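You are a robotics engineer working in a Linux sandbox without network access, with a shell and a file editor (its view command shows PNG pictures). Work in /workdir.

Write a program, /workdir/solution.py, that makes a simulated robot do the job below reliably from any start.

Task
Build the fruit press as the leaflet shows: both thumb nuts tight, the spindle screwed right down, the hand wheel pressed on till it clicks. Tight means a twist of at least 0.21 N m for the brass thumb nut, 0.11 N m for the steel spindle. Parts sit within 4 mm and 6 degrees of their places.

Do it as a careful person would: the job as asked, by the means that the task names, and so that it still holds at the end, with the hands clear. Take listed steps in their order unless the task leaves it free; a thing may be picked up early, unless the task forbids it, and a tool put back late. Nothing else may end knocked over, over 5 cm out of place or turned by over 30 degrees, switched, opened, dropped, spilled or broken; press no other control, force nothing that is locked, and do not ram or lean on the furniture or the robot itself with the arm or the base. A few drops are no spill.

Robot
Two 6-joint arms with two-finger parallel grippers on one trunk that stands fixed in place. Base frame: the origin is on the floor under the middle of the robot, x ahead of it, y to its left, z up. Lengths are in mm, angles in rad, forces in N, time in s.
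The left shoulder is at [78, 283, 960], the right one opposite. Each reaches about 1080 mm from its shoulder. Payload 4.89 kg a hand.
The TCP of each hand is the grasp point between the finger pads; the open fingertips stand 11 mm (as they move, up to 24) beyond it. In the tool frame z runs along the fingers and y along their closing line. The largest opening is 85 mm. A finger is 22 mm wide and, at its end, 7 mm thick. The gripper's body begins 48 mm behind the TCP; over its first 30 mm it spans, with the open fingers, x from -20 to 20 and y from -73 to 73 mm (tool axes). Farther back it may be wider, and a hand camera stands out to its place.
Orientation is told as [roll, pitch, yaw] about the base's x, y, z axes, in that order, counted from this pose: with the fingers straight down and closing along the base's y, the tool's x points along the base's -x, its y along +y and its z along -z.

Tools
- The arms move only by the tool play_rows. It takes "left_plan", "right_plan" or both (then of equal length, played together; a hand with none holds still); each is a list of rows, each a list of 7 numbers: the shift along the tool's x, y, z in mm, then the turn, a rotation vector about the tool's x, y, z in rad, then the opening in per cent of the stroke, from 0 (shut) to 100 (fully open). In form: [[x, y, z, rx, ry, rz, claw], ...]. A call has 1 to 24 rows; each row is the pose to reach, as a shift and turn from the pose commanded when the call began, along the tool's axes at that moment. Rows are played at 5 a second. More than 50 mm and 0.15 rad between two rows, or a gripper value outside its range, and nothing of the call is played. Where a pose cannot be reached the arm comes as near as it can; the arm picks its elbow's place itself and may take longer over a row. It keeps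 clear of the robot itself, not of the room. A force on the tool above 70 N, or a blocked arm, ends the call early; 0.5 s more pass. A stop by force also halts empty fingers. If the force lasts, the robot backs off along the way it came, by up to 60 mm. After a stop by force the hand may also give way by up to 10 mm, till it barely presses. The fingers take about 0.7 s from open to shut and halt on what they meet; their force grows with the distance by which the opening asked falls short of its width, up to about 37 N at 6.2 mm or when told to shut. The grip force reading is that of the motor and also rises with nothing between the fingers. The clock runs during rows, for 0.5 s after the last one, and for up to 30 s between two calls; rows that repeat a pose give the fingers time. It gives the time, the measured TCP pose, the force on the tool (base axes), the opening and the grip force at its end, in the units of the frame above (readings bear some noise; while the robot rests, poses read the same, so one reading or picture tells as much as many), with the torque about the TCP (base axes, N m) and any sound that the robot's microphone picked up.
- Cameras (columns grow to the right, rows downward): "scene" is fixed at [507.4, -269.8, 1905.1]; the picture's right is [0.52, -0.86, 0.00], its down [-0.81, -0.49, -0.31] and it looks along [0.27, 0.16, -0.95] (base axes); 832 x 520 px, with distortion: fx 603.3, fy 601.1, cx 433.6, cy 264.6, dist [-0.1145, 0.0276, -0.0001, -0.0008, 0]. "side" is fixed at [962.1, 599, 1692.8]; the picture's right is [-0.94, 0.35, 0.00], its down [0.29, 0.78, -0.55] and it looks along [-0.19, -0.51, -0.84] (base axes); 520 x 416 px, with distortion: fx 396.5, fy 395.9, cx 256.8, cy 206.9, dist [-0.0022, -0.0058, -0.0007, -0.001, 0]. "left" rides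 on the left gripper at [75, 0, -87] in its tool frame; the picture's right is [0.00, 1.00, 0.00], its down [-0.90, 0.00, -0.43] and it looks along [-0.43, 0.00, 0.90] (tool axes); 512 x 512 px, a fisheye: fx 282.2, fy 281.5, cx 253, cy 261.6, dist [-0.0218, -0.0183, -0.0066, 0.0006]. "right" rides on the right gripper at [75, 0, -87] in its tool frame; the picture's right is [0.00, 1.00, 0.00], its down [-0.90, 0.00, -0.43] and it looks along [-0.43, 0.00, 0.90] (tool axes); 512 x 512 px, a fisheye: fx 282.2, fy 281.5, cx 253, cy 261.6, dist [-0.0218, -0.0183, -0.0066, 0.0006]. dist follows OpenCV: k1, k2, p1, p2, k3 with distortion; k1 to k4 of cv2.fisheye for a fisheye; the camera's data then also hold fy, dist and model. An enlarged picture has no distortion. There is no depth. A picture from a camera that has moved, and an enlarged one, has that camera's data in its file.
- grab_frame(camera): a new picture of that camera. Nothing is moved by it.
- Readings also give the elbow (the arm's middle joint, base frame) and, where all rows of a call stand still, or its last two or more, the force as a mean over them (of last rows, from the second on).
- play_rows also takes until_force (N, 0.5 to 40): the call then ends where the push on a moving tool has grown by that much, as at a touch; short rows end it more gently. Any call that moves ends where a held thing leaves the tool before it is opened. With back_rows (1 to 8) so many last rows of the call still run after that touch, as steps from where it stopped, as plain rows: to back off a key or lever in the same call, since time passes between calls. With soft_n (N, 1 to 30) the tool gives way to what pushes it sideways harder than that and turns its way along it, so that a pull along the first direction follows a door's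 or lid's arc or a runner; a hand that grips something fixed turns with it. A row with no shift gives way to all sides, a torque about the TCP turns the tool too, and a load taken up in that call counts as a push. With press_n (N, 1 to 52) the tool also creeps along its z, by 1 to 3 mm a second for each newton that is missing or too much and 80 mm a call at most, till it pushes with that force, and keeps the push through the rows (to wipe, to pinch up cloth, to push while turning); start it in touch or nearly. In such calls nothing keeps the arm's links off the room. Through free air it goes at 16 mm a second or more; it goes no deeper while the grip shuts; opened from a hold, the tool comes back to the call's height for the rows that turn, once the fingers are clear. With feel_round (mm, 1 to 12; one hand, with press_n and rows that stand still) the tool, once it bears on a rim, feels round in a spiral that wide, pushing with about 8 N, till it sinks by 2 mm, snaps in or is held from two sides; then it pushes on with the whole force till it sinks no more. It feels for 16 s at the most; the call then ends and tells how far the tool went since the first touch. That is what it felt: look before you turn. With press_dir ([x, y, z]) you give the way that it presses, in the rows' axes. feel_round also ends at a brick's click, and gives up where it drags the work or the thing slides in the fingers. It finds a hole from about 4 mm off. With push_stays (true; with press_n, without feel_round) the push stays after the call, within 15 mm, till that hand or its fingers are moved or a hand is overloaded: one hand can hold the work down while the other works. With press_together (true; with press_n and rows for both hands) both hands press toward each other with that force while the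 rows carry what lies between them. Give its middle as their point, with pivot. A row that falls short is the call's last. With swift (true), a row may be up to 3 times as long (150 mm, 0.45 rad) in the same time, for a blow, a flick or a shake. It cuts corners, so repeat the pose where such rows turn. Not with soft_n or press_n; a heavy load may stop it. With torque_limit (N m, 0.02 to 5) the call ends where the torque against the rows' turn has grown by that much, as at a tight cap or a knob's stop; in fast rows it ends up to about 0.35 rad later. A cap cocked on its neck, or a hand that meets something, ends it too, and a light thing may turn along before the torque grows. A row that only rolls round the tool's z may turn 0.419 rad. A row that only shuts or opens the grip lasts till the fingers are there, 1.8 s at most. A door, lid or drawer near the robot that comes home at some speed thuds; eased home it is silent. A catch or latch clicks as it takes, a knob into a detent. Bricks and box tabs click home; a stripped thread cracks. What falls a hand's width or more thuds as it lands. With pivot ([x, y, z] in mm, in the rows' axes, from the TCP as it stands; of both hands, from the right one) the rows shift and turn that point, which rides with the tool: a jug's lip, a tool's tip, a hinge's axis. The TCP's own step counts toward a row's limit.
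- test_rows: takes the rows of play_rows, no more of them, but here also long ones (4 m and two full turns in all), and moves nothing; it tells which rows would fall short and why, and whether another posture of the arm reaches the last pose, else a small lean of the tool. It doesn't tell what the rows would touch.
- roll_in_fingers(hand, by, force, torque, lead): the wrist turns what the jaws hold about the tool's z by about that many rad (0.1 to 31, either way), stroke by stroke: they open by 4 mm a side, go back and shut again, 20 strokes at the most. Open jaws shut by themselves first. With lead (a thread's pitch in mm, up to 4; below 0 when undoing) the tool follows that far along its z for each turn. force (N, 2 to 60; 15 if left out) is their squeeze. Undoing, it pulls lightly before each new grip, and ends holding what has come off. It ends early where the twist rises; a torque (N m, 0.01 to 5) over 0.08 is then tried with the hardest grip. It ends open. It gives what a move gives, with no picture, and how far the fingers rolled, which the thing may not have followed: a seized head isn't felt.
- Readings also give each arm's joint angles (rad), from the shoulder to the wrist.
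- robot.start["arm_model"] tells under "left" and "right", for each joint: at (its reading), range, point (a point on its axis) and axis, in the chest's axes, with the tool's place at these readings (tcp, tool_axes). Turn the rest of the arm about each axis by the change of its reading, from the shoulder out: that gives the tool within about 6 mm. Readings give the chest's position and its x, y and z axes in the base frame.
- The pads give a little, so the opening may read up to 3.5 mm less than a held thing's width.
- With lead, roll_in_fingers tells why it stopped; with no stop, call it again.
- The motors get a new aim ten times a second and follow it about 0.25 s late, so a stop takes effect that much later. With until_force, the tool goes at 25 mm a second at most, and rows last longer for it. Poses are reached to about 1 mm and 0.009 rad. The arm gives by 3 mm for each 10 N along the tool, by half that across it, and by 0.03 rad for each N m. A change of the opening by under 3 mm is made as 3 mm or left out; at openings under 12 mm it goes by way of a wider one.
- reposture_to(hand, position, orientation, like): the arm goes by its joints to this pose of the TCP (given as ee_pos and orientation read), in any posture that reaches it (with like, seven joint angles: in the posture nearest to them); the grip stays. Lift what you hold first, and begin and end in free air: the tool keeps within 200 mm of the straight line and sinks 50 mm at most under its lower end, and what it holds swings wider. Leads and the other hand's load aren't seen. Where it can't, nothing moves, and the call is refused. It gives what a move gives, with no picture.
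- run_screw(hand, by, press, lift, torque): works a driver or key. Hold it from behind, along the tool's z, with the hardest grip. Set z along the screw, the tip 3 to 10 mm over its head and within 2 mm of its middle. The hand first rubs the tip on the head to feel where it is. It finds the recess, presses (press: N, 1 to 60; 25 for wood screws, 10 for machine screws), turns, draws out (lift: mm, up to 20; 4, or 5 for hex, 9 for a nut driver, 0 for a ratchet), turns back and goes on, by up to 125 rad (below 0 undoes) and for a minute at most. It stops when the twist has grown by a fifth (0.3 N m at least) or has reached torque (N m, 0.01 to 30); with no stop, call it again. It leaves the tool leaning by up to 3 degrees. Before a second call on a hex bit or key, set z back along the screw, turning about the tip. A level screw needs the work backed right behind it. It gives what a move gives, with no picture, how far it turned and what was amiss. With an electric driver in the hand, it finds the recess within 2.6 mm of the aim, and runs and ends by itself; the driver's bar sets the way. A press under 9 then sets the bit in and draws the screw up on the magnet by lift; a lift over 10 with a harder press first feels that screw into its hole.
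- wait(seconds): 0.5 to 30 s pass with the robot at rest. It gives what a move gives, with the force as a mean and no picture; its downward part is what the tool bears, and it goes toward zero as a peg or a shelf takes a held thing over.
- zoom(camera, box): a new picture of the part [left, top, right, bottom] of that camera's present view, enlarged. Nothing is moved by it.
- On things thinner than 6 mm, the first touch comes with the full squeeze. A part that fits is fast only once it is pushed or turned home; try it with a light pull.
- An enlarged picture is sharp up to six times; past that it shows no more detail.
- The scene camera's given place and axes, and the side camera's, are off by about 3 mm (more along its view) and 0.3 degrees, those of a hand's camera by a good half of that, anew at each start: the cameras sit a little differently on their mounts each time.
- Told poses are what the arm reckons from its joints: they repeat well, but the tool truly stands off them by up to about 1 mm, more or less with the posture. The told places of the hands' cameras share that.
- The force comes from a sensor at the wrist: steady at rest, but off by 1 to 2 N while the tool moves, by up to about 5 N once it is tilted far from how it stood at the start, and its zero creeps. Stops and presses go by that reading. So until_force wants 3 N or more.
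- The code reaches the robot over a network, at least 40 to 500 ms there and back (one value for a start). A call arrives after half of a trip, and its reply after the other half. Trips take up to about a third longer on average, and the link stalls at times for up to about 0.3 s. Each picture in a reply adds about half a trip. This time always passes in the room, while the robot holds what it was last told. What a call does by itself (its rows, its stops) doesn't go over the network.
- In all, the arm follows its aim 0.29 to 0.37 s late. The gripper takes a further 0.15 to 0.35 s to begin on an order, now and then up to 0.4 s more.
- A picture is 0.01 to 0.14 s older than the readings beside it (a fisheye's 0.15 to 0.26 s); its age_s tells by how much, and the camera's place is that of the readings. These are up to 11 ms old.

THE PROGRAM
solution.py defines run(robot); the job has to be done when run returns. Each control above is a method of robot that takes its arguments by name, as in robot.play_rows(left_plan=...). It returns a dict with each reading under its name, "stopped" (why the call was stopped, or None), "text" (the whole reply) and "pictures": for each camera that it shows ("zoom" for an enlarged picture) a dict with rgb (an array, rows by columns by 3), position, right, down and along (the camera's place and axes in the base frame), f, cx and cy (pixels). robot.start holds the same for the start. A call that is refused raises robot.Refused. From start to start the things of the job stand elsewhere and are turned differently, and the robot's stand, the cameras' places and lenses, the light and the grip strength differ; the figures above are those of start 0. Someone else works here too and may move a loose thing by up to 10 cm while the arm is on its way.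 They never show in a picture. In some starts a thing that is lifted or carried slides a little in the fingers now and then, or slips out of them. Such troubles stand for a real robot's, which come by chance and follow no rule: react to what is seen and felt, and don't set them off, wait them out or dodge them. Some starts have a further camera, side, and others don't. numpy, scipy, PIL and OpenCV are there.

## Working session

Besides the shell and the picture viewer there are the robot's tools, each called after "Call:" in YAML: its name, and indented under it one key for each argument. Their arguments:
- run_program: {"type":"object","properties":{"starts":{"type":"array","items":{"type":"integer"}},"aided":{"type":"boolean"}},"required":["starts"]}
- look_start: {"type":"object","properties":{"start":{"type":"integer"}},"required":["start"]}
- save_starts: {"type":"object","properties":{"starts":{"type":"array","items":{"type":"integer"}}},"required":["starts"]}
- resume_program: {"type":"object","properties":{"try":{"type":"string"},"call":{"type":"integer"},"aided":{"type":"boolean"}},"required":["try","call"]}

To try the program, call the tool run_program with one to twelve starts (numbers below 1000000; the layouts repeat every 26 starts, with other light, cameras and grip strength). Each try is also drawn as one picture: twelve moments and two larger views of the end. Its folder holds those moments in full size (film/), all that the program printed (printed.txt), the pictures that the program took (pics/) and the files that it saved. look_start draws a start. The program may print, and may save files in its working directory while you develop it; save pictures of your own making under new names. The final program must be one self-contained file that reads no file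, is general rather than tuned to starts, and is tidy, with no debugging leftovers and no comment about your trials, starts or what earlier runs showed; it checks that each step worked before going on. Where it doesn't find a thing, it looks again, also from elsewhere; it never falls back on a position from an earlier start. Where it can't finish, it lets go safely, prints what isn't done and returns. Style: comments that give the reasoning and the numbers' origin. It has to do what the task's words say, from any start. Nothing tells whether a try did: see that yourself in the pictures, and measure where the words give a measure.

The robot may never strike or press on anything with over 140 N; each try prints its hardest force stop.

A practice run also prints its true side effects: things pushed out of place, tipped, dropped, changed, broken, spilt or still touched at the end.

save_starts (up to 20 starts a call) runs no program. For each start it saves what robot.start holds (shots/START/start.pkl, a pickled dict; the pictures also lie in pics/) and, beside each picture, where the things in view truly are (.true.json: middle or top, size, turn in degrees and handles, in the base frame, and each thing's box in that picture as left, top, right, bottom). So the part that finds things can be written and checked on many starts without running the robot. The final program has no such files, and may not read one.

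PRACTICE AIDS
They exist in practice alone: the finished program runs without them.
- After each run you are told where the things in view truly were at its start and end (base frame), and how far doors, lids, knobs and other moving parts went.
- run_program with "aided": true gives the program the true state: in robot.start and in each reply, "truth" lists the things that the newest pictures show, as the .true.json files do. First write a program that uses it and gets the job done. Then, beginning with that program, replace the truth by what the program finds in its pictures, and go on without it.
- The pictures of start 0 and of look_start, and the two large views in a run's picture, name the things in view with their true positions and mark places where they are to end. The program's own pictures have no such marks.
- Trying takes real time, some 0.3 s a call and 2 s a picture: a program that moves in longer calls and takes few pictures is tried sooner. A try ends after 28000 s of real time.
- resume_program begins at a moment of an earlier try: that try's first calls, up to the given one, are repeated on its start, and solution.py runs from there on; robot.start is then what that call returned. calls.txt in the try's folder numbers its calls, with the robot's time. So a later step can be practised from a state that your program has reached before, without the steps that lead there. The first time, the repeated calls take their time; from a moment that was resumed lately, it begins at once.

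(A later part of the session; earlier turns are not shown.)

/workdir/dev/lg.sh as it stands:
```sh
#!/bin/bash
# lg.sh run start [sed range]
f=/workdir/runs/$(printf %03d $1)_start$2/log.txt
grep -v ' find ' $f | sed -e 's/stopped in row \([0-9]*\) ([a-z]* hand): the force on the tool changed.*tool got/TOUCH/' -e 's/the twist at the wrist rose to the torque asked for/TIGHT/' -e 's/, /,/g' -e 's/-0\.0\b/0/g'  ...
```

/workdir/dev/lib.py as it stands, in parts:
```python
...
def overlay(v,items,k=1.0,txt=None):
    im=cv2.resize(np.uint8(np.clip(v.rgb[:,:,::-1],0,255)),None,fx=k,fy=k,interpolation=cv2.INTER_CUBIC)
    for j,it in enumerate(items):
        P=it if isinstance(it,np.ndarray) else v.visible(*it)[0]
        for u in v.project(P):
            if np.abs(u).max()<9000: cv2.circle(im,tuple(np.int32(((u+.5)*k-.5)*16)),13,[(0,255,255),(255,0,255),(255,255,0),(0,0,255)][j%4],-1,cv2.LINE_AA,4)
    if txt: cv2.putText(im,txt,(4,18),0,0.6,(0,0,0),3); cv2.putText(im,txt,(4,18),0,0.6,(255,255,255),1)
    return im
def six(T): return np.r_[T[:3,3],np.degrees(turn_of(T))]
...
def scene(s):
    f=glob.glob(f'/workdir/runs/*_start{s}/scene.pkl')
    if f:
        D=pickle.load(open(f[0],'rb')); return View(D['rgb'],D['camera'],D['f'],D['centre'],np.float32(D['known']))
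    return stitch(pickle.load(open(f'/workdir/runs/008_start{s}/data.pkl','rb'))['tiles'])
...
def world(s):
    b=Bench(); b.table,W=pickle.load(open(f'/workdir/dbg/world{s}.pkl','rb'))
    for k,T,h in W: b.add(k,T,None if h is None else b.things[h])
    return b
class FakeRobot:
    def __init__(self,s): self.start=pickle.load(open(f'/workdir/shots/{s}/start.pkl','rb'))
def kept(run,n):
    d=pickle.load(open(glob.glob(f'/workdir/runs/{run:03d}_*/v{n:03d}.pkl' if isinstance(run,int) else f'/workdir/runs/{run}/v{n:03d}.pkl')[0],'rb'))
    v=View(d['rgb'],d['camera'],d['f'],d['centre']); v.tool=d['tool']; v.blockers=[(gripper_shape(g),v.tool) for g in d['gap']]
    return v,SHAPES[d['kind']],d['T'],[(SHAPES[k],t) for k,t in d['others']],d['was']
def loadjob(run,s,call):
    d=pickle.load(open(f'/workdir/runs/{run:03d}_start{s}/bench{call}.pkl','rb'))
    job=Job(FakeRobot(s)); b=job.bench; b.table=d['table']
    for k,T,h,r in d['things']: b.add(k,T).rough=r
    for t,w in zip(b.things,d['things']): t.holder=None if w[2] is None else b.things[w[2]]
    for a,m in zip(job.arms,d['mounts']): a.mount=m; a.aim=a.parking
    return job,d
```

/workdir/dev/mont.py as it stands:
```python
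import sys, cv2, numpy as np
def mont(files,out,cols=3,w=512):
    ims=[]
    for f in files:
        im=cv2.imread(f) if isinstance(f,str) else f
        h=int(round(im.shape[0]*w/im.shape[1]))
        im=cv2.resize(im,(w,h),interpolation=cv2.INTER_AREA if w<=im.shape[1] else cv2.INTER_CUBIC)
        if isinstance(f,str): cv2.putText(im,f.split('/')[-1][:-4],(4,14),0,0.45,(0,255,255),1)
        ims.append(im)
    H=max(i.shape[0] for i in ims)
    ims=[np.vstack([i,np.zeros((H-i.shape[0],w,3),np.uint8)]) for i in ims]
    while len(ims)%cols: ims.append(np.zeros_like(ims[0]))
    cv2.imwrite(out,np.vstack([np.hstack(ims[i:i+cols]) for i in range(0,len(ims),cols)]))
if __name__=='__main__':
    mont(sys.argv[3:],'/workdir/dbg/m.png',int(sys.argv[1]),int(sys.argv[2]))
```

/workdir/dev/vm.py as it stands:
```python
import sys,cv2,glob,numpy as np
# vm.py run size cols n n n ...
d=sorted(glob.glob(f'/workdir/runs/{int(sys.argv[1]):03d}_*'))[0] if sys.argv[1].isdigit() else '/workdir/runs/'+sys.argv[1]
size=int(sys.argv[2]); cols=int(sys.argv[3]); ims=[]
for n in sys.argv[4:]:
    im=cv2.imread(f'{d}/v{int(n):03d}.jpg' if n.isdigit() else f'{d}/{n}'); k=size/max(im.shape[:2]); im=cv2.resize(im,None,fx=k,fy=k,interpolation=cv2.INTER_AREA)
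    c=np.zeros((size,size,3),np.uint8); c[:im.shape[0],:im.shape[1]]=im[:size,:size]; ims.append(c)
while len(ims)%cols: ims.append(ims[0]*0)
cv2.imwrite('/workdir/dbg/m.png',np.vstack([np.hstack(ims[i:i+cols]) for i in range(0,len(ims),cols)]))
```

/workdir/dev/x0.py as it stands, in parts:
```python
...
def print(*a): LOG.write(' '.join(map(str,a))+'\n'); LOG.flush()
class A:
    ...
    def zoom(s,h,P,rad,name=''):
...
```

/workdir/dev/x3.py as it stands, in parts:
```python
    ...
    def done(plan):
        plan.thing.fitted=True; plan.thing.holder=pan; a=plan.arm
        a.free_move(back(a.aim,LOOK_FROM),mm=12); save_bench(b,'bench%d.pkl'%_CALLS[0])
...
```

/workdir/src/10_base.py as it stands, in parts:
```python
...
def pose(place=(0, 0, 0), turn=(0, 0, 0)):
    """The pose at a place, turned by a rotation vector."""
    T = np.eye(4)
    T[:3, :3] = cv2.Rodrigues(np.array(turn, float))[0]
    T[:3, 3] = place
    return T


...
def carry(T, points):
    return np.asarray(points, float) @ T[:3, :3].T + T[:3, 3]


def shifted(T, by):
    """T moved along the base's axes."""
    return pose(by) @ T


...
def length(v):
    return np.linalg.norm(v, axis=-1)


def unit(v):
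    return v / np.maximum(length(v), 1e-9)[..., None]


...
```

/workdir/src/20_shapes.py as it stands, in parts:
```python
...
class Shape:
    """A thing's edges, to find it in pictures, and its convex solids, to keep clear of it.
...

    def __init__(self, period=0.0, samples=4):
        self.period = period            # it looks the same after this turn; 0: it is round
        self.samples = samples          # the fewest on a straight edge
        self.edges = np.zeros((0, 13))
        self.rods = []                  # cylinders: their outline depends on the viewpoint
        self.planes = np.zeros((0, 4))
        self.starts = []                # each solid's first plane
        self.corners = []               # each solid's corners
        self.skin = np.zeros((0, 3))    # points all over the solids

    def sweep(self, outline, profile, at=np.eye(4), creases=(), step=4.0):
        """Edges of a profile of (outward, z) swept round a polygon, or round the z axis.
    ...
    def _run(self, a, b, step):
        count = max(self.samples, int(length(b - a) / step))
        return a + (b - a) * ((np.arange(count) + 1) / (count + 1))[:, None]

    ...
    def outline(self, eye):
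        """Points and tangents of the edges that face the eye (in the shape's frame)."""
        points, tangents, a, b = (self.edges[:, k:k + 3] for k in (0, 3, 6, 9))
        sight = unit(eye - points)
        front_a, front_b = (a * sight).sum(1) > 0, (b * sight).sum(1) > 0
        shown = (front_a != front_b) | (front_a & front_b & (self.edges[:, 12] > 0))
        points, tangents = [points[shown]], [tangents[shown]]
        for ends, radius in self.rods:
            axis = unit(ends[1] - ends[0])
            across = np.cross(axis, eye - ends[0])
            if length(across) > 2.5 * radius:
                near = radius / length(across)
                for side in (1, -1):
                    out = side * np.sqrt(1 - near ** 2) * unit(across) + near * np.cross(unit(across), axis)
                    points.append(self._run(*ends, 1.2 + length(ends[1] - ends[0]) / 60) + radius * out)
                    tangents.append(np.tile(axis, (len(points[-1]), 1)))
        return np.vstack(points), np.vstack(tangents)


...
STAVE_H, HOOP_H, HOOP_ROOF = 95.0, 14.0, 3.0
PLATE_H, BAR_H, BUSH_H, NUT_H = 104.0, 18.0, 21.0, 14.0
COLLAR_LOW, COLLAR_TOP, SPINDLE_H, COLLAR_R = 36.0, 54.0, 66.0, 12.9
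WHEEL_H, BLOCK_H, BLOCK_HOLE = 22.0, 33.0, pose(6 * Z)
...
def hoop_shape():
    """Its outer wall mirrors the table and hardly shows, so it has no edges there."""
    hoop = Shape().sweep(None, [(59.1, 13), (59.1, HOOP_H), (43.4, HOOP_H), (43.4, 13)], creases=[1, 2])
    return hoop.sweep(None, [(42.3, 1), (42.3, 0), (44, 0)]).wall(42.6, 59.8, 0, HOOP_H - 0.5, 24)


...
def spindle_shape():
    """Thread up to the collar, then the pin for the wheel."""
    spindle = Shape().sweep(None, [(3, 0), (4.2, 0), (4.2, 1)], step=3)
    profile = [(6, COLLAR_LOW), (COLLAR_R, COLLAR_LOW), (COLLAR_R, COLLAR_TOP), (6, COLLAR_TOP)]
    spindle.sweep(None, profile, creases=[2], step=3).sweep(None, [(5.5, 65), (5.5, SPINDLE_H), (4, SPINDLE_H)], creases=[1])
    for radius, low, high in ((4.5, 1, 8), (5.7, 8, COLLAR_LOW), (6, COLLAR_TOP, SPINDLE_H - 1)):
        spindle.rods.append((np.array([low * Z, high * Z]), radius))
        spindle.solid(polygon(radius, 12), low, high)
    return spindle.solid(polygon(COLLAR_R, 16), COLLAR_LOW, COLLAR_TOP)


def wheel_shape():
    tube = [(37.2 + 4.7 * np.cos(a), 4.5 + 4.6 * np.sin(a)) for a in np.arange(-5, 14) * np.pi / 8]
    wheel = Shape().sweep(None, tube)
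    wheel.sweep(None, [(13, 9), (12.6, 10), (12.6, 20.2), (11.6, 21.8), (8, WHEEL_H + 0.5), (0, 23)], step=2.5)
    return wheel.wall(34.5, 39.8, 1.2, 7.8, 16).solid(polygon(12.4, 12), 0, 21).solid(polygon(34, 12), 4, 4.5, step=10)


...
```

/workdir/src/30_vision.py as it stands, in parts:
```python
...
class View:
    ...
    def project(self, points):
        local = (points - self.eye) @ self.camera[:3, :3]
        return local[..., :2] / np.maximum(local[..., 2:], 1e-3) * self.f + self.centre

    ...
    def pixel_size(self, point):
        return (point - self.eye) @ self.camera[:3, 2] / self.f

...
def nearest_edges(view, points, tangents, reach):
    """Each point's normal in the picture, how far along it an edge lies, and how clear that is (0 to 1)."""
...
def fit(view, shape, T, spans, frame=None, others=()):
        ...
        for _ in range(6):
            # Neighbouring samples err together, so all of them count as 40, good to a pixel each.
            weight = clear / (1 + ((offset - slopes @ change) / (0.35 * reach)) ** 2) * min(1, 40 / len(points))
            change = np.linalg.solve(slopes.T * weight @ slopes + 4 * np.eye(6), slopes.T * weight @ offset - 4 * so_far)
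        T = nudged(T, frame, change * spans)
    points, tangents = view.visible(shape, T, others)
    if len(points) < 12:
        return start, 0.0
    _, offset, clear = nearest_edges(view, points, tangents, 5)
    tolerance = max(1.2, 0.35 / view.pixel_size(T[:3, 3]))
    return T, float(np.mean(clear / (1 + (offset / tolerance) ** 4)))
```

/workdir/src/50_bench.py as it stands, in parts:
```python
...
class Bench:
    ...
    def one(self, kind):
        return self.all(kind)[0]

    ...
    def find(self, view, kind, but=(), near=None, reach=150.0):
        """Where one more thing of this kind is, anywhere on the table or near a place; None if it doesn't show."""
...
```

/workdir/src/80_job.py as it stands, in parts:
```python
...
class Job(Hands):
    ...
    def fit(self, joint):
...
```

View /workdir/dbg/m.png

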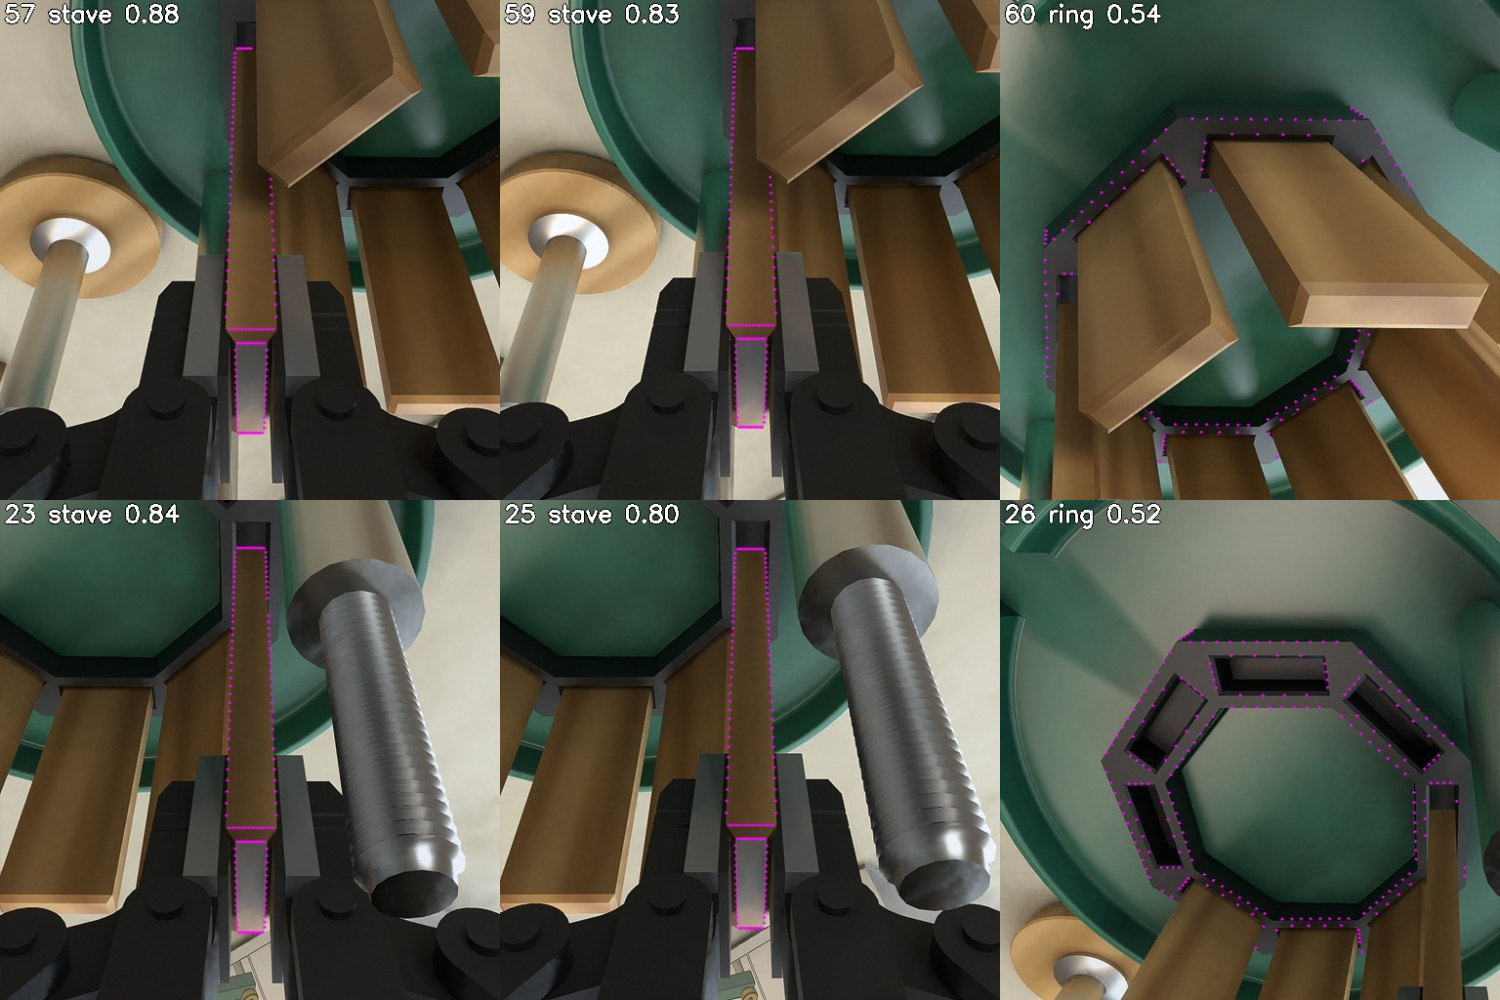

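```bash
cd /workdir && dev/lg.sh 16 2 1,22 | cut -c1-140; sed -n 40,50p runs/016_start2/calls.txt | cut -c1-120; cat > solution.py <<'E'
def run(robot):
    r=robot.zoom(camera="scene",box=[0,0,832,520])
    for t in (r.get('truth') or robot.start.get('truth')):
        if 'stave' in t['name'] and t['foot_top_z'][0]>770 or 'ring' in t['name'] or 'pan' in t['name']: print(t)
E
```

```text
#12 spindle in block 0.63
#15 see 1 pan 0.66 [810.8,-59.2,740,0,0,-97.4] d [1.2,0.6,0,0,0,-0.2]
#15 PULL 2.04 None
#15 PLAN ring right 0.00 18 1.23
#17 see 2 ring 0.70 [873.5,-258.3,740,0,0,50.6] d [1,0.1,0,0,0,-0.1]
#20 gripped 18.00 [0.2,-0.6,0.7]
#24 see 3 ring 0.79 [810.6,-59.7,801.8,0,-0.2,82.4] d [-0.1,-0.4,0.1,0,0,-0.3]
#25 see 4 pan 0.82 [810.2,-59.2,740,0,0,-97.1] d [-0.6,0,0,0,0,0.3]
#27 lowered None 0.58 [0.2,0.3,2.6] [-0.13,-0.12,0.05] 18.00
#30 see 5 ring 0.73 [810.7,-59,776.5,-0.1,-0.2,83] d [0.5,0.2,0.5,0.1,-0.1,0.1]
#30 PLAN stave left -0.26 30 2.08
#35 see 6 stave 0.84 [869.8,123.8,748,0,0,14.5] d [-0.3,2.7,0,0,0,0]
#38 gripped 30.00 [-0.8,0.3,0.5]
#42 see 7 stave 0.83 [804.1,-108.8,807.7,-0.1,-0.2,-7.2] d [0.3,-0.1,0.6,-0.2,-0.1,-0.1]
#43 see 8 ring 0.62 [810.8,-58.2,776,0,0,83.3] d [0.6,1.1,0,0,0,0.4]
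#45 lowered None 0.76 [-1.6,0.8,5] [-0.03,-0.1,0.02] 30.00
#48 see 9 stave 0.89 [805.3,-107.9,780,3.6,-0.4,-6.7] d [0.4,-0.1,1,3.6,-0.6,0]
#48 TROUBLE the stave sits 3.3 mm and 4 degrees off its place
#57 scene pan 0.60 [810.8,-59.2,740,0,0,-97.2]
#57 scene rack 0.89 [854.4,182.2,740,0,0,14.5]
#57 scene stave 0.75 [805.5,-108.6,780,3.6,-0.3,-6.4]
#57 scene rack 0.84 [730.5,216.2,740,0,0,21.1]
40 97.8 s play_rows
41 98.8 s play_rows
42 99.1 s zoom
43 99.8 s zoom
44 101.4 s play_rows
45 104.5 s play_rows
46 106.6 s play_rows
47 109.1 s play_rows
48 109.4 s zoom
49 115.2 s play_rows
50 118.0 s play_rows
```

Call:
resume_program:
  try: "016_start2"
  call: 48
  aided: true

```text
start 2: the program ran to its end; ended at 110 s after 1 calls; force stops 0; side effects: none; picture: runs/017_start2/film.png
truly, at the start (base frame, mm): green press pan middle [798.0, -56.0, 839.0], turned -97.0 degrees; slotted basket ring middle [872.0, -257.0, 748.0], turned -84.0 degrees; oak stave middle [706.0, 277.0, 795.0], turned 21.0 degrees; oak stave middle [721.0, 238.0, 795.0], turned 21.0 degrees; oak stave middle [736.0, 199.0, 795.0], turned 21.0 degrees; oak stave middle [751.0, 160.0, 795.0], turned 21.0 degrees; oak stave middle [837.0, 246.0, 795.0], turned 15.0 degrees; oak stave middle [848.0, 205.0, 795.0], turned 15.0 degrees; oak stave middle [858.0, 164.0, 795.0], turned 15.0 degrees; oak stave middle [869.0, 124.0, 795.0], turned 15.0 degrees; steel top hoop middle [853.0, -476.0, 747.0], turned 9.0 degrees; press plate middle [707.0, -236.0, 792.0], turned -91.0 degrees; green cross bar middle [598.0, 77.0, 750.0], turned 88.0 degrees; brass thumb nut middle [623.0, -291.0, 747.0], turned -75.0 degrees; brass thumb nut middle [630.0, -158.0, 747.0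], turned -69.0 degrees; steel spindle middle [698.0, -362.0, 779.0], turned -72.0 degrees
truly, at the end (base frame, mm): green press pan middle [798.0, -56.0, 839.0], turned -97.0 degrees; slotted basket ring middle [810.0, -58.0, 784.0], turned -52.0 degrees; oak stave middle [706.0, 277.0, 795.0], turned 21.0 degrees; oak stave middle [721.0, 238.0, 795.0], turned 21.0 degrees; oak stave middle [736.0, 199.0, 795.0], turned 21.0 degrees; oak stave middle [751.0, 160.0, 795.0], turned 21.0 degrees; oak stave middle [837.0, 246.0, 795.0], turned 15.0 degrees; oak stave middle [848.0, 205.0, 795.0], turned 15.0 degrees; oak stave middle [858.0, 164.0, 795.0], turned 15.0 degrees; oak stave middle [804.0, -111.0, 827.0], turned -7.0 degrees; steel top hoop middle [853.0, -476.0, 747.0], turned 9.0 degrees; press plate middle [707.0, -236.0, 792.0], turned -91.0 degrees; green cross bar middle [598.0, 77.0, 750.0], turned 88.0 degrees; brass thumb nut middle [623.0, -291.0, 747.0], turned -75.0 degrees; brass thumb nut middle [630.0, -158.0, 747.0], turned -69.0 degrees; steel spindle middle [698.0, -362.0, 779.0], turned -72.0 degrees
{'name': 'green press pan', 'centre': [798.0, -56.0, 839.0], 'size': [208.0, 230.0, 199.0], 'yaw': -97.0, 'tilt': 0, 'foot_top_z': [740.0, 939.0]}
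{'name': 'slotted basket ring', 'centre': [810.0, -58.0, 784.0], 'size': [118.0, 118.0, 16.0], 'yaw': -52.0, 'tilt': 0, 'foot_top_z': [776.0, 792.0]}
{'name': 'oak stave', 'centre': [804.0, -111.0, 827.0], 'size': [30.0, 8.0, 95.0], 'yaw': -7.0, 'tilt': 4, 'foot_top_z': [779.0, 874.0]}
```

```bash
cd /workdir
cat > dev/t21.py <<'E'
exec(open('/workdir/dev/lib.py').read())
import re
for s in map(int,sys.argv[2:]):
    run=f'{int(sys.argv[1]):03d}_start{s}'; arm='?'; held=False; out={}
    for l in open(f'/workdir/runs/{run}/log.txt'):
        w=l.split()
        if w[1]=='PLAN': arm=w[4] if w[2]=='aside' else w[3]; held=False; placed=False; kind=w[3] if w[2]=='aside' else w[2]
        if w[1]=='gripped': held=True
        if w[1]=='see' and arm!='?' and (not held or w[3]!=kind):
            v,sh,T,others,was=kept(run,int(w[2]))
            T2,q2=fit(v,sh,T,[3,3,3,0,0,0.02*bool(sh.period)],pose(carry(T,np.mean(sh.bounds,0))),others)
            out.setdefault(arm,[]).append('%s%s %.1f(%.2f>%.2f)'%(w[3][:3],'*'*held,T2[2,3]-T[2,3],float(w[4]),q2))
    for a in out: print(s,a,' '.join(out[a]))
E
python3 dev/t21.py 16 1 3 4
```

```text
1 right rin 0.3(0.64>0.66) pan* -0.3(0.79>0.79) sta 0.8(0.77>0.77) rin* 0.7(0.51>0.55) sta 0.6(0.75>0.75) rin* 0.6(0.58>0.64) sta 0.6(0.89>0.89) rin* 0.4(0.71>0.71) rin* 0.2(0.76>0.76) sta 0.7(0.79>0.79) rin* 0.3(0.80>0.81)
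1 left sta 0.7(0.85>0.85) rin* 0.3(0.69>0.69) rin* 0.4(0.69>0.72) sta 0.2(0.84>0.84) rin* 0.2(0.72>0.72) sta 0.1(0.75>0.76) rin* -0.0(0.63>0.63) sta 0.2(0.89>0.89) rin* 0.2(0.70>0.71)
3 right rin -0.3(0.67>0.67) pan* -0.7(0.76>0.80) hoo -0.6(0.70>0.72) rin* -0.5(0.84>0.84) pla -0.2(0.67>0.67) hoo* 0.1(0.39>0.39) nut -0.3(0.81>0.80) pan* 0.5(0.61>0.62) spi 0.8(0.31>0.31) blo* 0.4(0.71>0.74) spi 0.5(0.59>0.59) bar* -1.3(0.64>0.69) whe -0.6(0.74>0.78) bar* -1.1(0.77>0.80)
3 left sta 1.1(0.89>0.91) rin* 0.6(0.63>0.67) sta 0.6(0.88>0.89) rin* 0.6(0.60>0.64) sta 0.7(0.83>0.84) rin* 0.5(0.74>0.75) sta 0.5(0.81>0.81) rin* 0.5(0.76>0.77) sta 0.4(0.80>0.81) rin* 0.4(0.64>0.65) sta 0.5(0.78>0.79) rin* 0.4(0.80>0.83) sta 0.8(0.76>0.77) rin* 0.9(0.70>0.77) sta 0.7(0.81>0.82) rin* 0.6(0.79>0.85) bar 0.6(0.81>0.82) pan* 0.3(0.78>0.77) nut 1.1(0.79>0.83) pan* 1.9(0.52>0.63)
4 right rin -1.4(0.52>0.75) pan* -1.8(0.66>0.74) sta -0.6(0.87>0.88) rin* -1.5(0.50>0.64) hoo -1.8(0.40>0.82) rin* -1.4(0.59>0.79) pla -0.7(0.60>0.61) hoo* -0.8(0.54>0.55) bar -1.0(0.71>0.75) pan* 1.5(0.62>0.68) nut -1.0(0.89>0.89) pan* 0.6(0.69>0.69) nut -1.2(0.87>0.89) pan* 1.8(0.61>0.64) spi -1.1(0.62>0.66) bar* -1.6(0.62>0.71) spi 0.9(0.63>0.61)
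4 left sta 1.8(0.65>0.83) rin* 1.4(0.53>0.59) rin* 1.5(0.50>0.54) sta 1.4(0.89>0.92) rin* 1.2(0.56>0.73) sta 1.3(0.86>0.89) rin* 1.5(0.54>0.72) rin* 1.6(0.52>0.76) sta 0.5(0.78>0.82) rin* 1.2(0.65>0.72) sta 1.7(0.81>0.83) rin* 1.7(0.56>0.82) sta 1.6(0.80>0.81) rin* 1.2(0.63>0.84) sta 1.4(0.81>0.82) rac* 2.2(0.68>0.93) rac* 2.2(0.69>0.94) sta 1.7(0.87>0.94) rin* 1.6(0.54>0.80) rin* 1.5(0.54>0.82)
```

```bash
cd /workdir && cat > dev/t22.py <<'E'
exec(open('/workdir/dev/lib.py').read())
ims=[]
for run,n,dz in (('016_start4',76,-1.4),('016_start4',83,-1.4),('016_start4',72,-1.4),('016_start3',59,0.55),('016_start3',44,-0.5),('016_start4',68,-1.4)):
    v,sh,T,others,was=kept(run,n)
    T=shifted(T,dz*Z)
    T,q=fit(v,sh,T,[3,3,0,0,0,0],pose(T[:3,3]),others)
    ims.append(cv2.resize(overlay(v,[(sh,T,others)],1.0,f'{n} {q:.2f}'),(512,512)))
cv2.imwrite('dbg/m.png',np.vstack([np.hstack(ims[:3]),np.hstack(ims[3:])]))
E
python3 dev/t22.py
```

```text
(no output)
```

View /workdir/dbg/m.png

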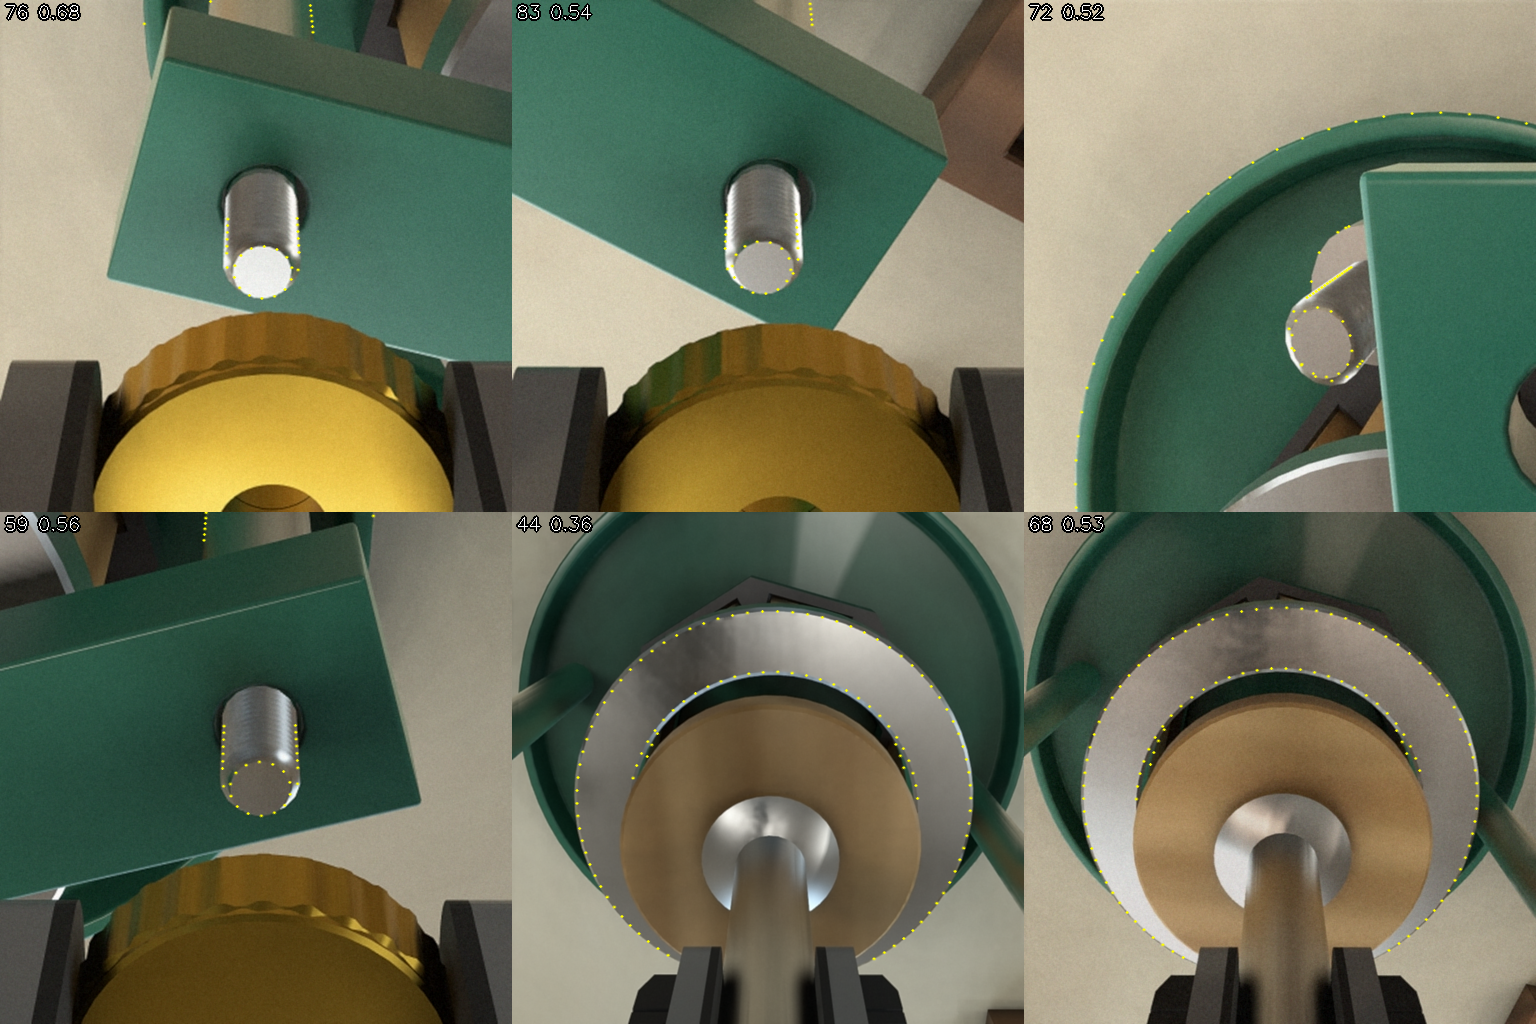

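```bash
cd /workdir && python3 dev/vm.py 016_start3 500 3 64 65 68 69 72 76
```

```text
(no output)
```

View /workdir/dbg/m.png

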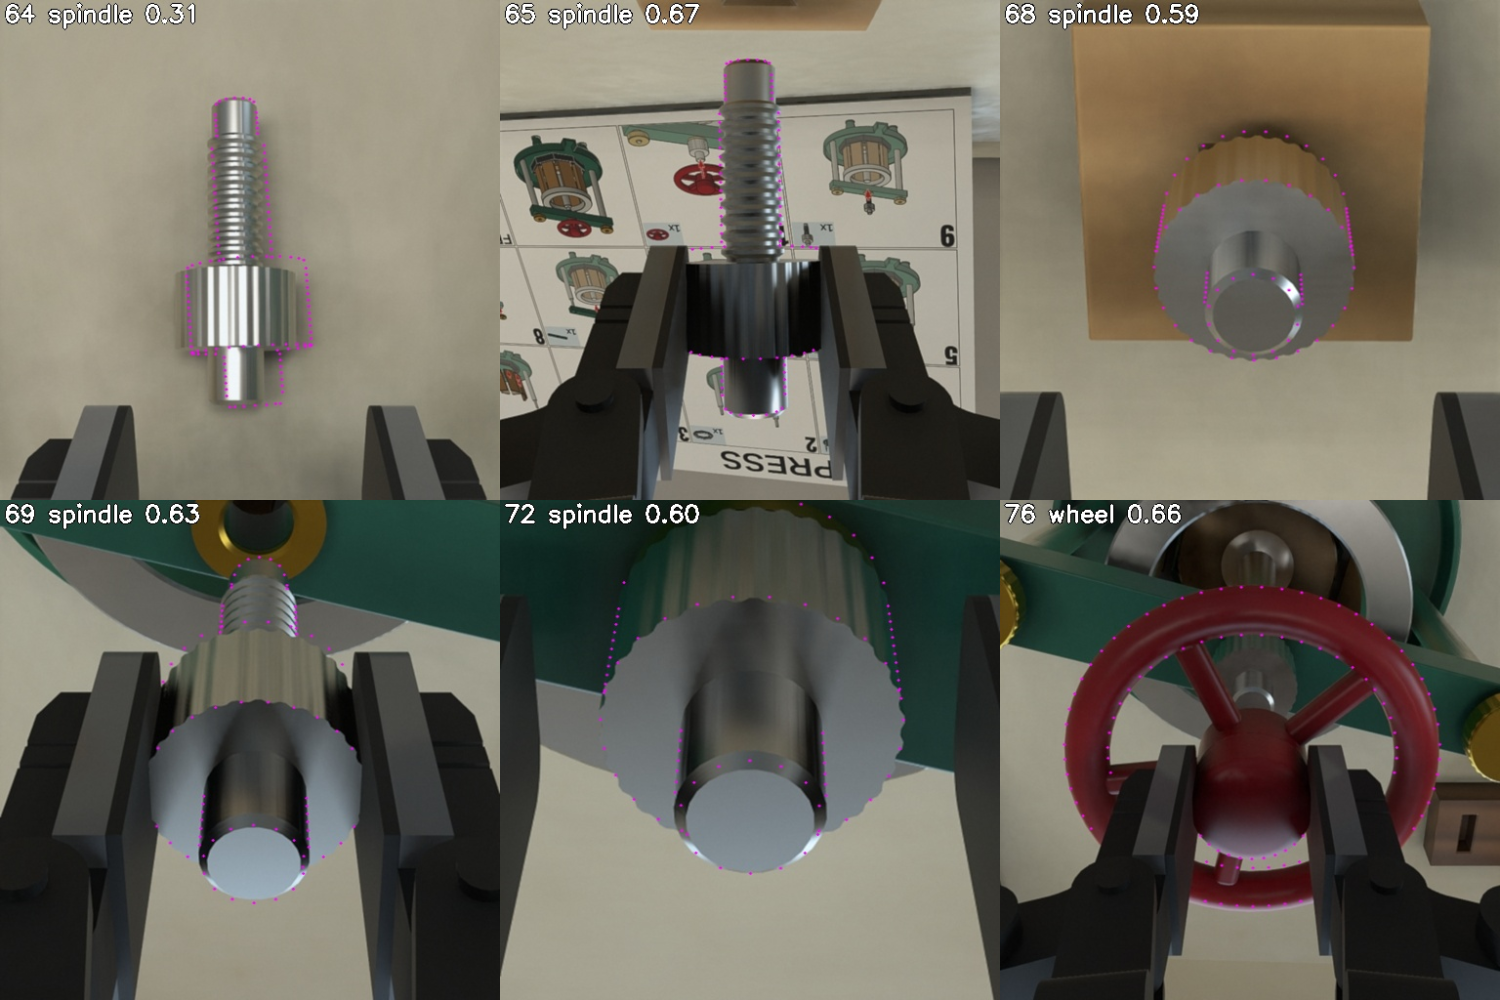

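```bash
cd /workdir && python3 - <<'E'
import re
p='src/20_shapes.py'; s=open(p).read()
s=s.replace('''    def __init__(self, period=0.0, samples=4):
        self.period = period            # it looks the same after this turn; 0: it is round
        self.samples = samples          # the fewest on a straight edge
''','''    def __init__(self, period=0.0, samples=4, slop=0.35, shiny=False):
        self.period = period            # it looks the same after this turn; 0: it is round
        self.samples = samples          # the fewest on a straight edge
        self.slop = slop                # how far from their places its edges may show, as the light falls
        self.shiny = shiny
''')
s=s.replace('''            if length(across) > 2.5 * radius:
                near = radius / length(across)
                for side in (1, -1):
                    out = side * np.sqrt(1 - near ** 2) * unit(across) + near * np.cross(unit(across), axis)
                    points.append(self._run(*ends, 1.2 + length(ends[1] - ends[0]) / 60) + radius * out)
                    tangents.append(np.tile(axis, (len(points[-1]), 1)))
''','''            if length(across) < 2.5 * radius:
                continue
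            # Seen from the side, a shiny rod mirrors the table from 45 degrees round: that makes a second edge.
            side_on = length(across) > 0.85 * length(eye - ends[0])
            for near, side in itertools.product([radius / length(across)] + [0.71] * (self.shiny and side_on), (1, -1)):
                out = side * np.sqrt(1 - near ** 2) * unit(across) + near * np.cross(unit(across), axis)
                points.append(self._run(*ends, 1.2 + length(ends[1] - ends[0]) / 60) + radius * out)
                tangents.append(np.tile(axis, (len(points[-1]), 1)))
''')
s=s.replace("COLLAR_LOW, COLLAR_TOP, SPINDLE_H, COLLAR_R = 36.0,","COLLAR_LOW, COLLAR_TOP, SPINDLE_H, COLLAR_R = 38.0,")
s=s.replace('''    spindle = Shape().sweep(None, [(3, 0), (4.2, 0), (4.2, 1)], step=3)
    profile = [(6, COLLAR_LOW), (COLLAR_R, COLLAR_LOW), (COLLAR_R, COLLAR_TOP), (6, COLLAR_TOP)]
    spindle.sweep(None, profile, creases=[2], step=3).sweep(None, [(5.5, 65), (5.5, SPINDLE_H), (4, SPINDLE_H)], creases=[1])
''','''    spindle = Shape(slop=0.6, shiny=True).sweep(None, [(3, 0), (4.2, 0), (4.2, 1)], step=1.5)
    profile = [(6, COLLAR_LOW), (COLLAR_R, COLLAR_LOW), (COLLAR_R, COLLAR_TOP), (6, COLLAR_TOP)]
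    spindle.sweep(None, profile, creases=[2], step=1.5)
    spindle.sweep(None, [(6, 65), (5, SPINDLE_H), (4, SPINDLE_H)], creases=[1], step=1.5)
''')
s=s.replace('''    """Its outer wall mirrors the table and hardly shows, so it has no edges there."""
    hoop = Shape().sweep(None, [(59.1, 13), (59.1, HOOP_H), (43.4, HOOP_H), (43.4, 13)], creases=[1, 2])''','''    """Its outer wall mirrors the table and hardly shows; of its 1.2 mm bevels either edge may."""
    hoop = Shape(slop=0.9).sweep(None, [(59.5, 13), (59.5, HOOP_H), (43, HOOP_H), (43, 13)], creases=[1, 2])''')
s=s.replace("wheel = Shape().sweep(None, tube)","wheel = Shape(slop=0.6).sweep(None, tube)")
open(p,'w').write(s)
p='src/30_vision.py'; s=open(p).read()
s=s.replace("tolerance = max(1.2, 0.35 / view.pixel_size(T[:3, 3]))","tolerance = max(1.2, shape.slop / view.pixel_size(T[:3, 3]))")
s=s.replace('''    _, offset, clear = nearest_edges(view, points, tangents, 5)
    tolerance = max(1.2, shape.slop / view.pixel_size(T[:3, 3]))
''','''    tolerance = max(1.2, shape.slop / view.pixel_size(T[:3, 3]))
    _, offset, clear = nearest_edges(view, points, tangents, max(5, int(2 * tolerance)))
''')
open(p,'w').write(s)
E
cat > dev/t23.py <<'E'
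exec(open('/workdir/dev/lib.py').read())
ims=[]
for run,n,sp in (('016_start3',64,[14,14,0,0,0,.15]),('016_start3',65,[1.5,1.5,1.5,.015,.05,.02]),('016_start3',68,[14,14,0,0,0,0]),('016_start3',72,[1.5,1.5,4,0,0,0]),('016_start3',44,[8,8,0,0,0,0]),('016_start4',68,[8,8,0,0,0,0])):
    v,sh,T,others,was=kept(run,n)
    T,q=fit(v,sh,was,sp,pose(carry(was,np.mean(sh.bounds,0))),others); print(n,six(T),q)
    ims.append(cv2.resize(overlay(v,[(sh,T,others)],1.0,f'{n} {q:.2f}'),(400,400)))
for s in (3,6,7,8,9,14,15):
    b=world(s); v=scene(s); sp=b.one('spindle'); b.things.remove(sp)
    qs=[]; note=lambda *a: qs.append(a[-1])
    T=b.find(v,'spindle')
    tr=[t for t in json.load(open(glob.glob(f'shots/{s}/pics/*scene*.true.json')[0]))['things'] if 'spindle' in t['name']][0]
    print(s,qs,None if T is None else (carry(T,33*Z)-tr['centre']).round(1),tr['yaw'],tr['tilt'],None if T is None else np.degrees(np.arctan2(T[1,2],T[0,2])))
    u=np.int32(v.project(np.array(tr['centre'])))
    ims.append(cv2.resize(overlay(v,[(sp.shape,T)] if T is not None else [],4.0)[u[1]*4-200:u[1]*4+200,u[0]*4-200:u[0]*4+200],(400,400)))
ims=ims[:12]
cv2.imwrite('dbg/m.png',np.vstack([np.hstack(ims[i:i+4]) for i in (0,4,8)]))
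E
python3 dev/t23.py
```

```text
Traceback (most recent call last):
  File "/workdir/dev/t23.py", line 5, in <module>
    T,q=fit(v,sh,was,sp,pose(carry(was,np.mean(sh.bounds,0))),others); print(n,six(T),q)
        ~~~^^^^^^^^^^^^^^^^^^^^^^^^^^^^^^^^^^^^^^^^^^^^^^^^^^^^^^^^^^
  File "/workdir/src/30_vision.py", line 237, in fit
    T = settle(view, shape, T, frame, spans, others)
  File "/workdir/src/30_vision.py", line 190, in settle
    points, tangents = view.visible(shape, T, others)
                       ~~~~~~~~~~~~^^^^^^^^^^^^^^^^^^
  File "/workdir/src/30_vision.py", line 80, in visible
    points, tangents = in_sight(shape, T, self.eye, [*others, *self.blockers])
                       ~~~~~~~~^^^^^^^^^^^^^^^^^^^^^^^^^^^^^^^^^^^^^^^^^^^^^^^
  File "/workdir/src/30_vision.py", line 39, in in_sight
    points, tangents = shape.outline(carry(inverse(T), eye))
                       ~~~~~~~~~~~~~^^^^^^^^^^^^^^^^^^^^^^^^
  File "/workdir/src/20_shapes.py", line 149, in outline
    for near, side in itertools.product([radius / length(across)] + [0.71] * (self.shiny and side_on), (1, -1)):
                                                                    ~~~~~~~^~~~~~~~~~~~~~~~~~~~~~~~~~
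TypeError: can't multiply sequence by non-int of type 'numpy.bool'
```

View /workdir/dbg/m.png

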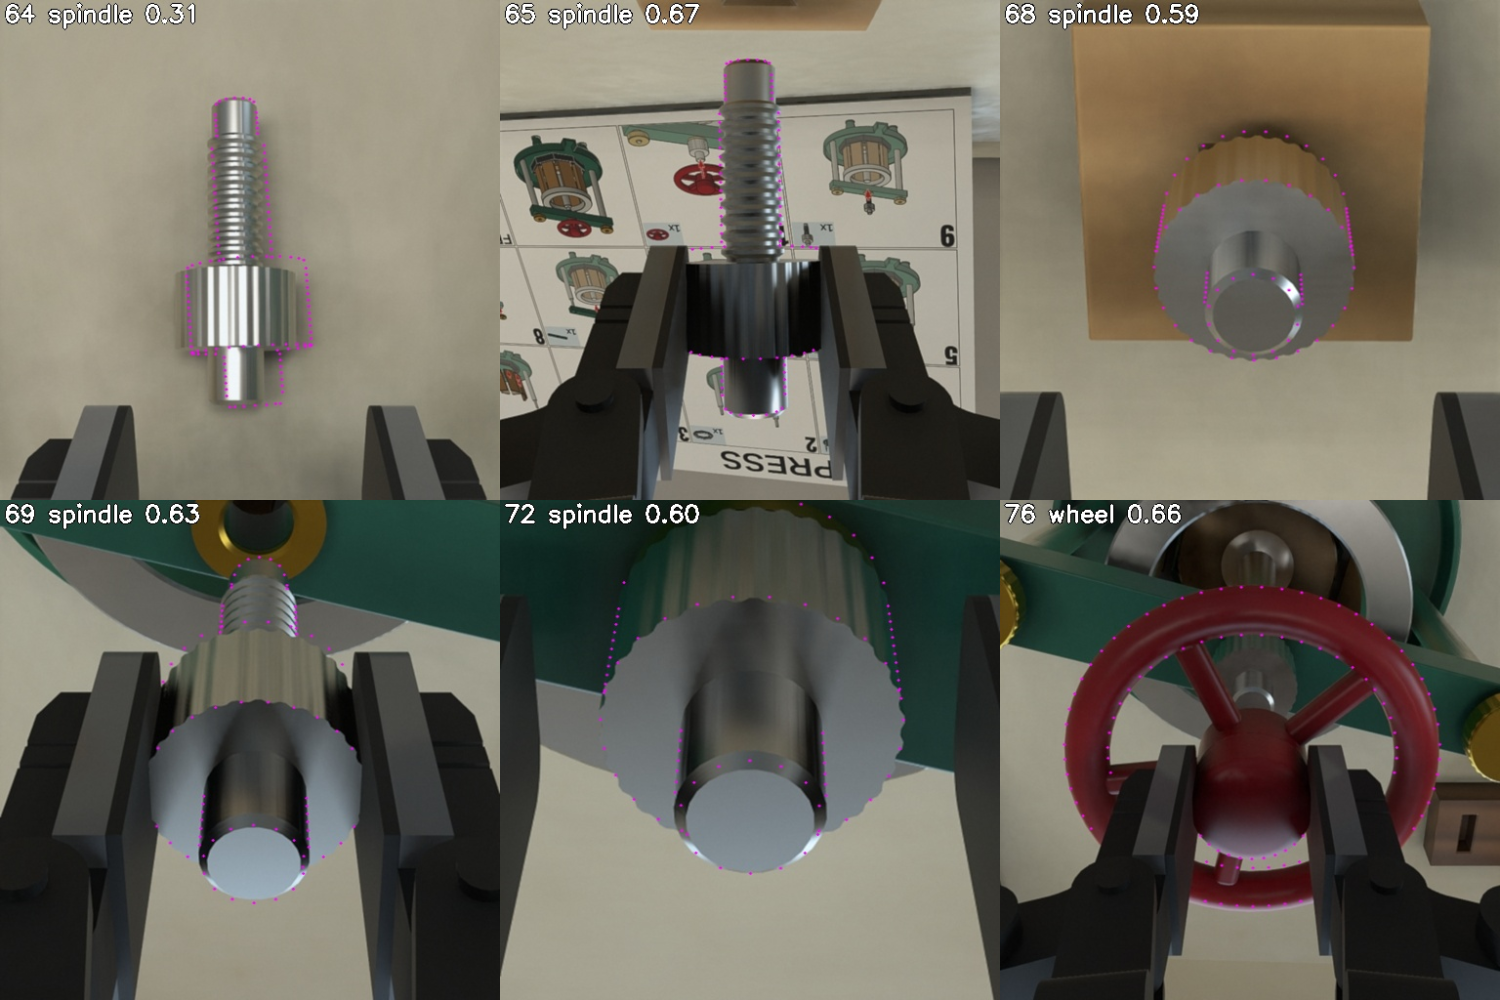

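```bash
cd /workdir && python3 - <<'E'
p='src/20_shapes.py'; s=open(p).read()
s=s.replace('''            side_on = length(across) > 0.85 * length(eye - ends[0])
            for near, side in itertools.product([radius / length(across)] + [0.71] * (self.shiny and side_on), (1, -1)):
''','''            mirrors = [0.71] if self.shiny and length(across) > 0.85 * length(eye - ends[0]) else []
            for near, side in itertools.product([radius / length(across), *mirrors], (1, -1)):
''')
open(p,'w').write(s)
E
python3 dev/t23.py
```

```text
64 [ 695.1  -162.5   752.9    17.81   88.71  -17.81] 0.5186655902031968
65 [ 724.32 -287.14  787.32   -0.46    0.23    0.13] 0.5756558024205303
68 [ 724.83 -283.35  746.      0.      0.      0.01] 0.7951707650969182
72 [795.61 -10.49 888.16   0.     0.    14.94] 0.792310488325896
44 [795.59  -9.61 863.     0.     0.    45.31] 0.7958850888435793
68 [ 783.38  -91.01  863.     -0.     -0.   -137.1 ] 0.7939815552833609
3 [0.4672274212280755] [ 3.9  4.4 -0.1] -111.0 90 -22.118491287442932
6 [0.4021832289118516] [ 2.1 -2.1 -0.1] 168.0 90 -101.63084593276722
7 [0.4662830247644875] [-4.2  3.1 -0.1] -19.0 90 70.63863073278075
8 [0.45514002912781415] [ 2.4  0.7 -0.1] 88.0 90 1.7161311653828988
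9 [0.4568229804288754] [ 1.8 -0.7 -0.1] -121.0 90 -32.382659205565425
14 [0.48506810347307033] [-5.5 -0.8 -0.1] -175.0 90 -84.64729831449898
15 [0.484641528075836] [ 6.2  4.4 -0.1] -108.0 90 163.02824111103243
```

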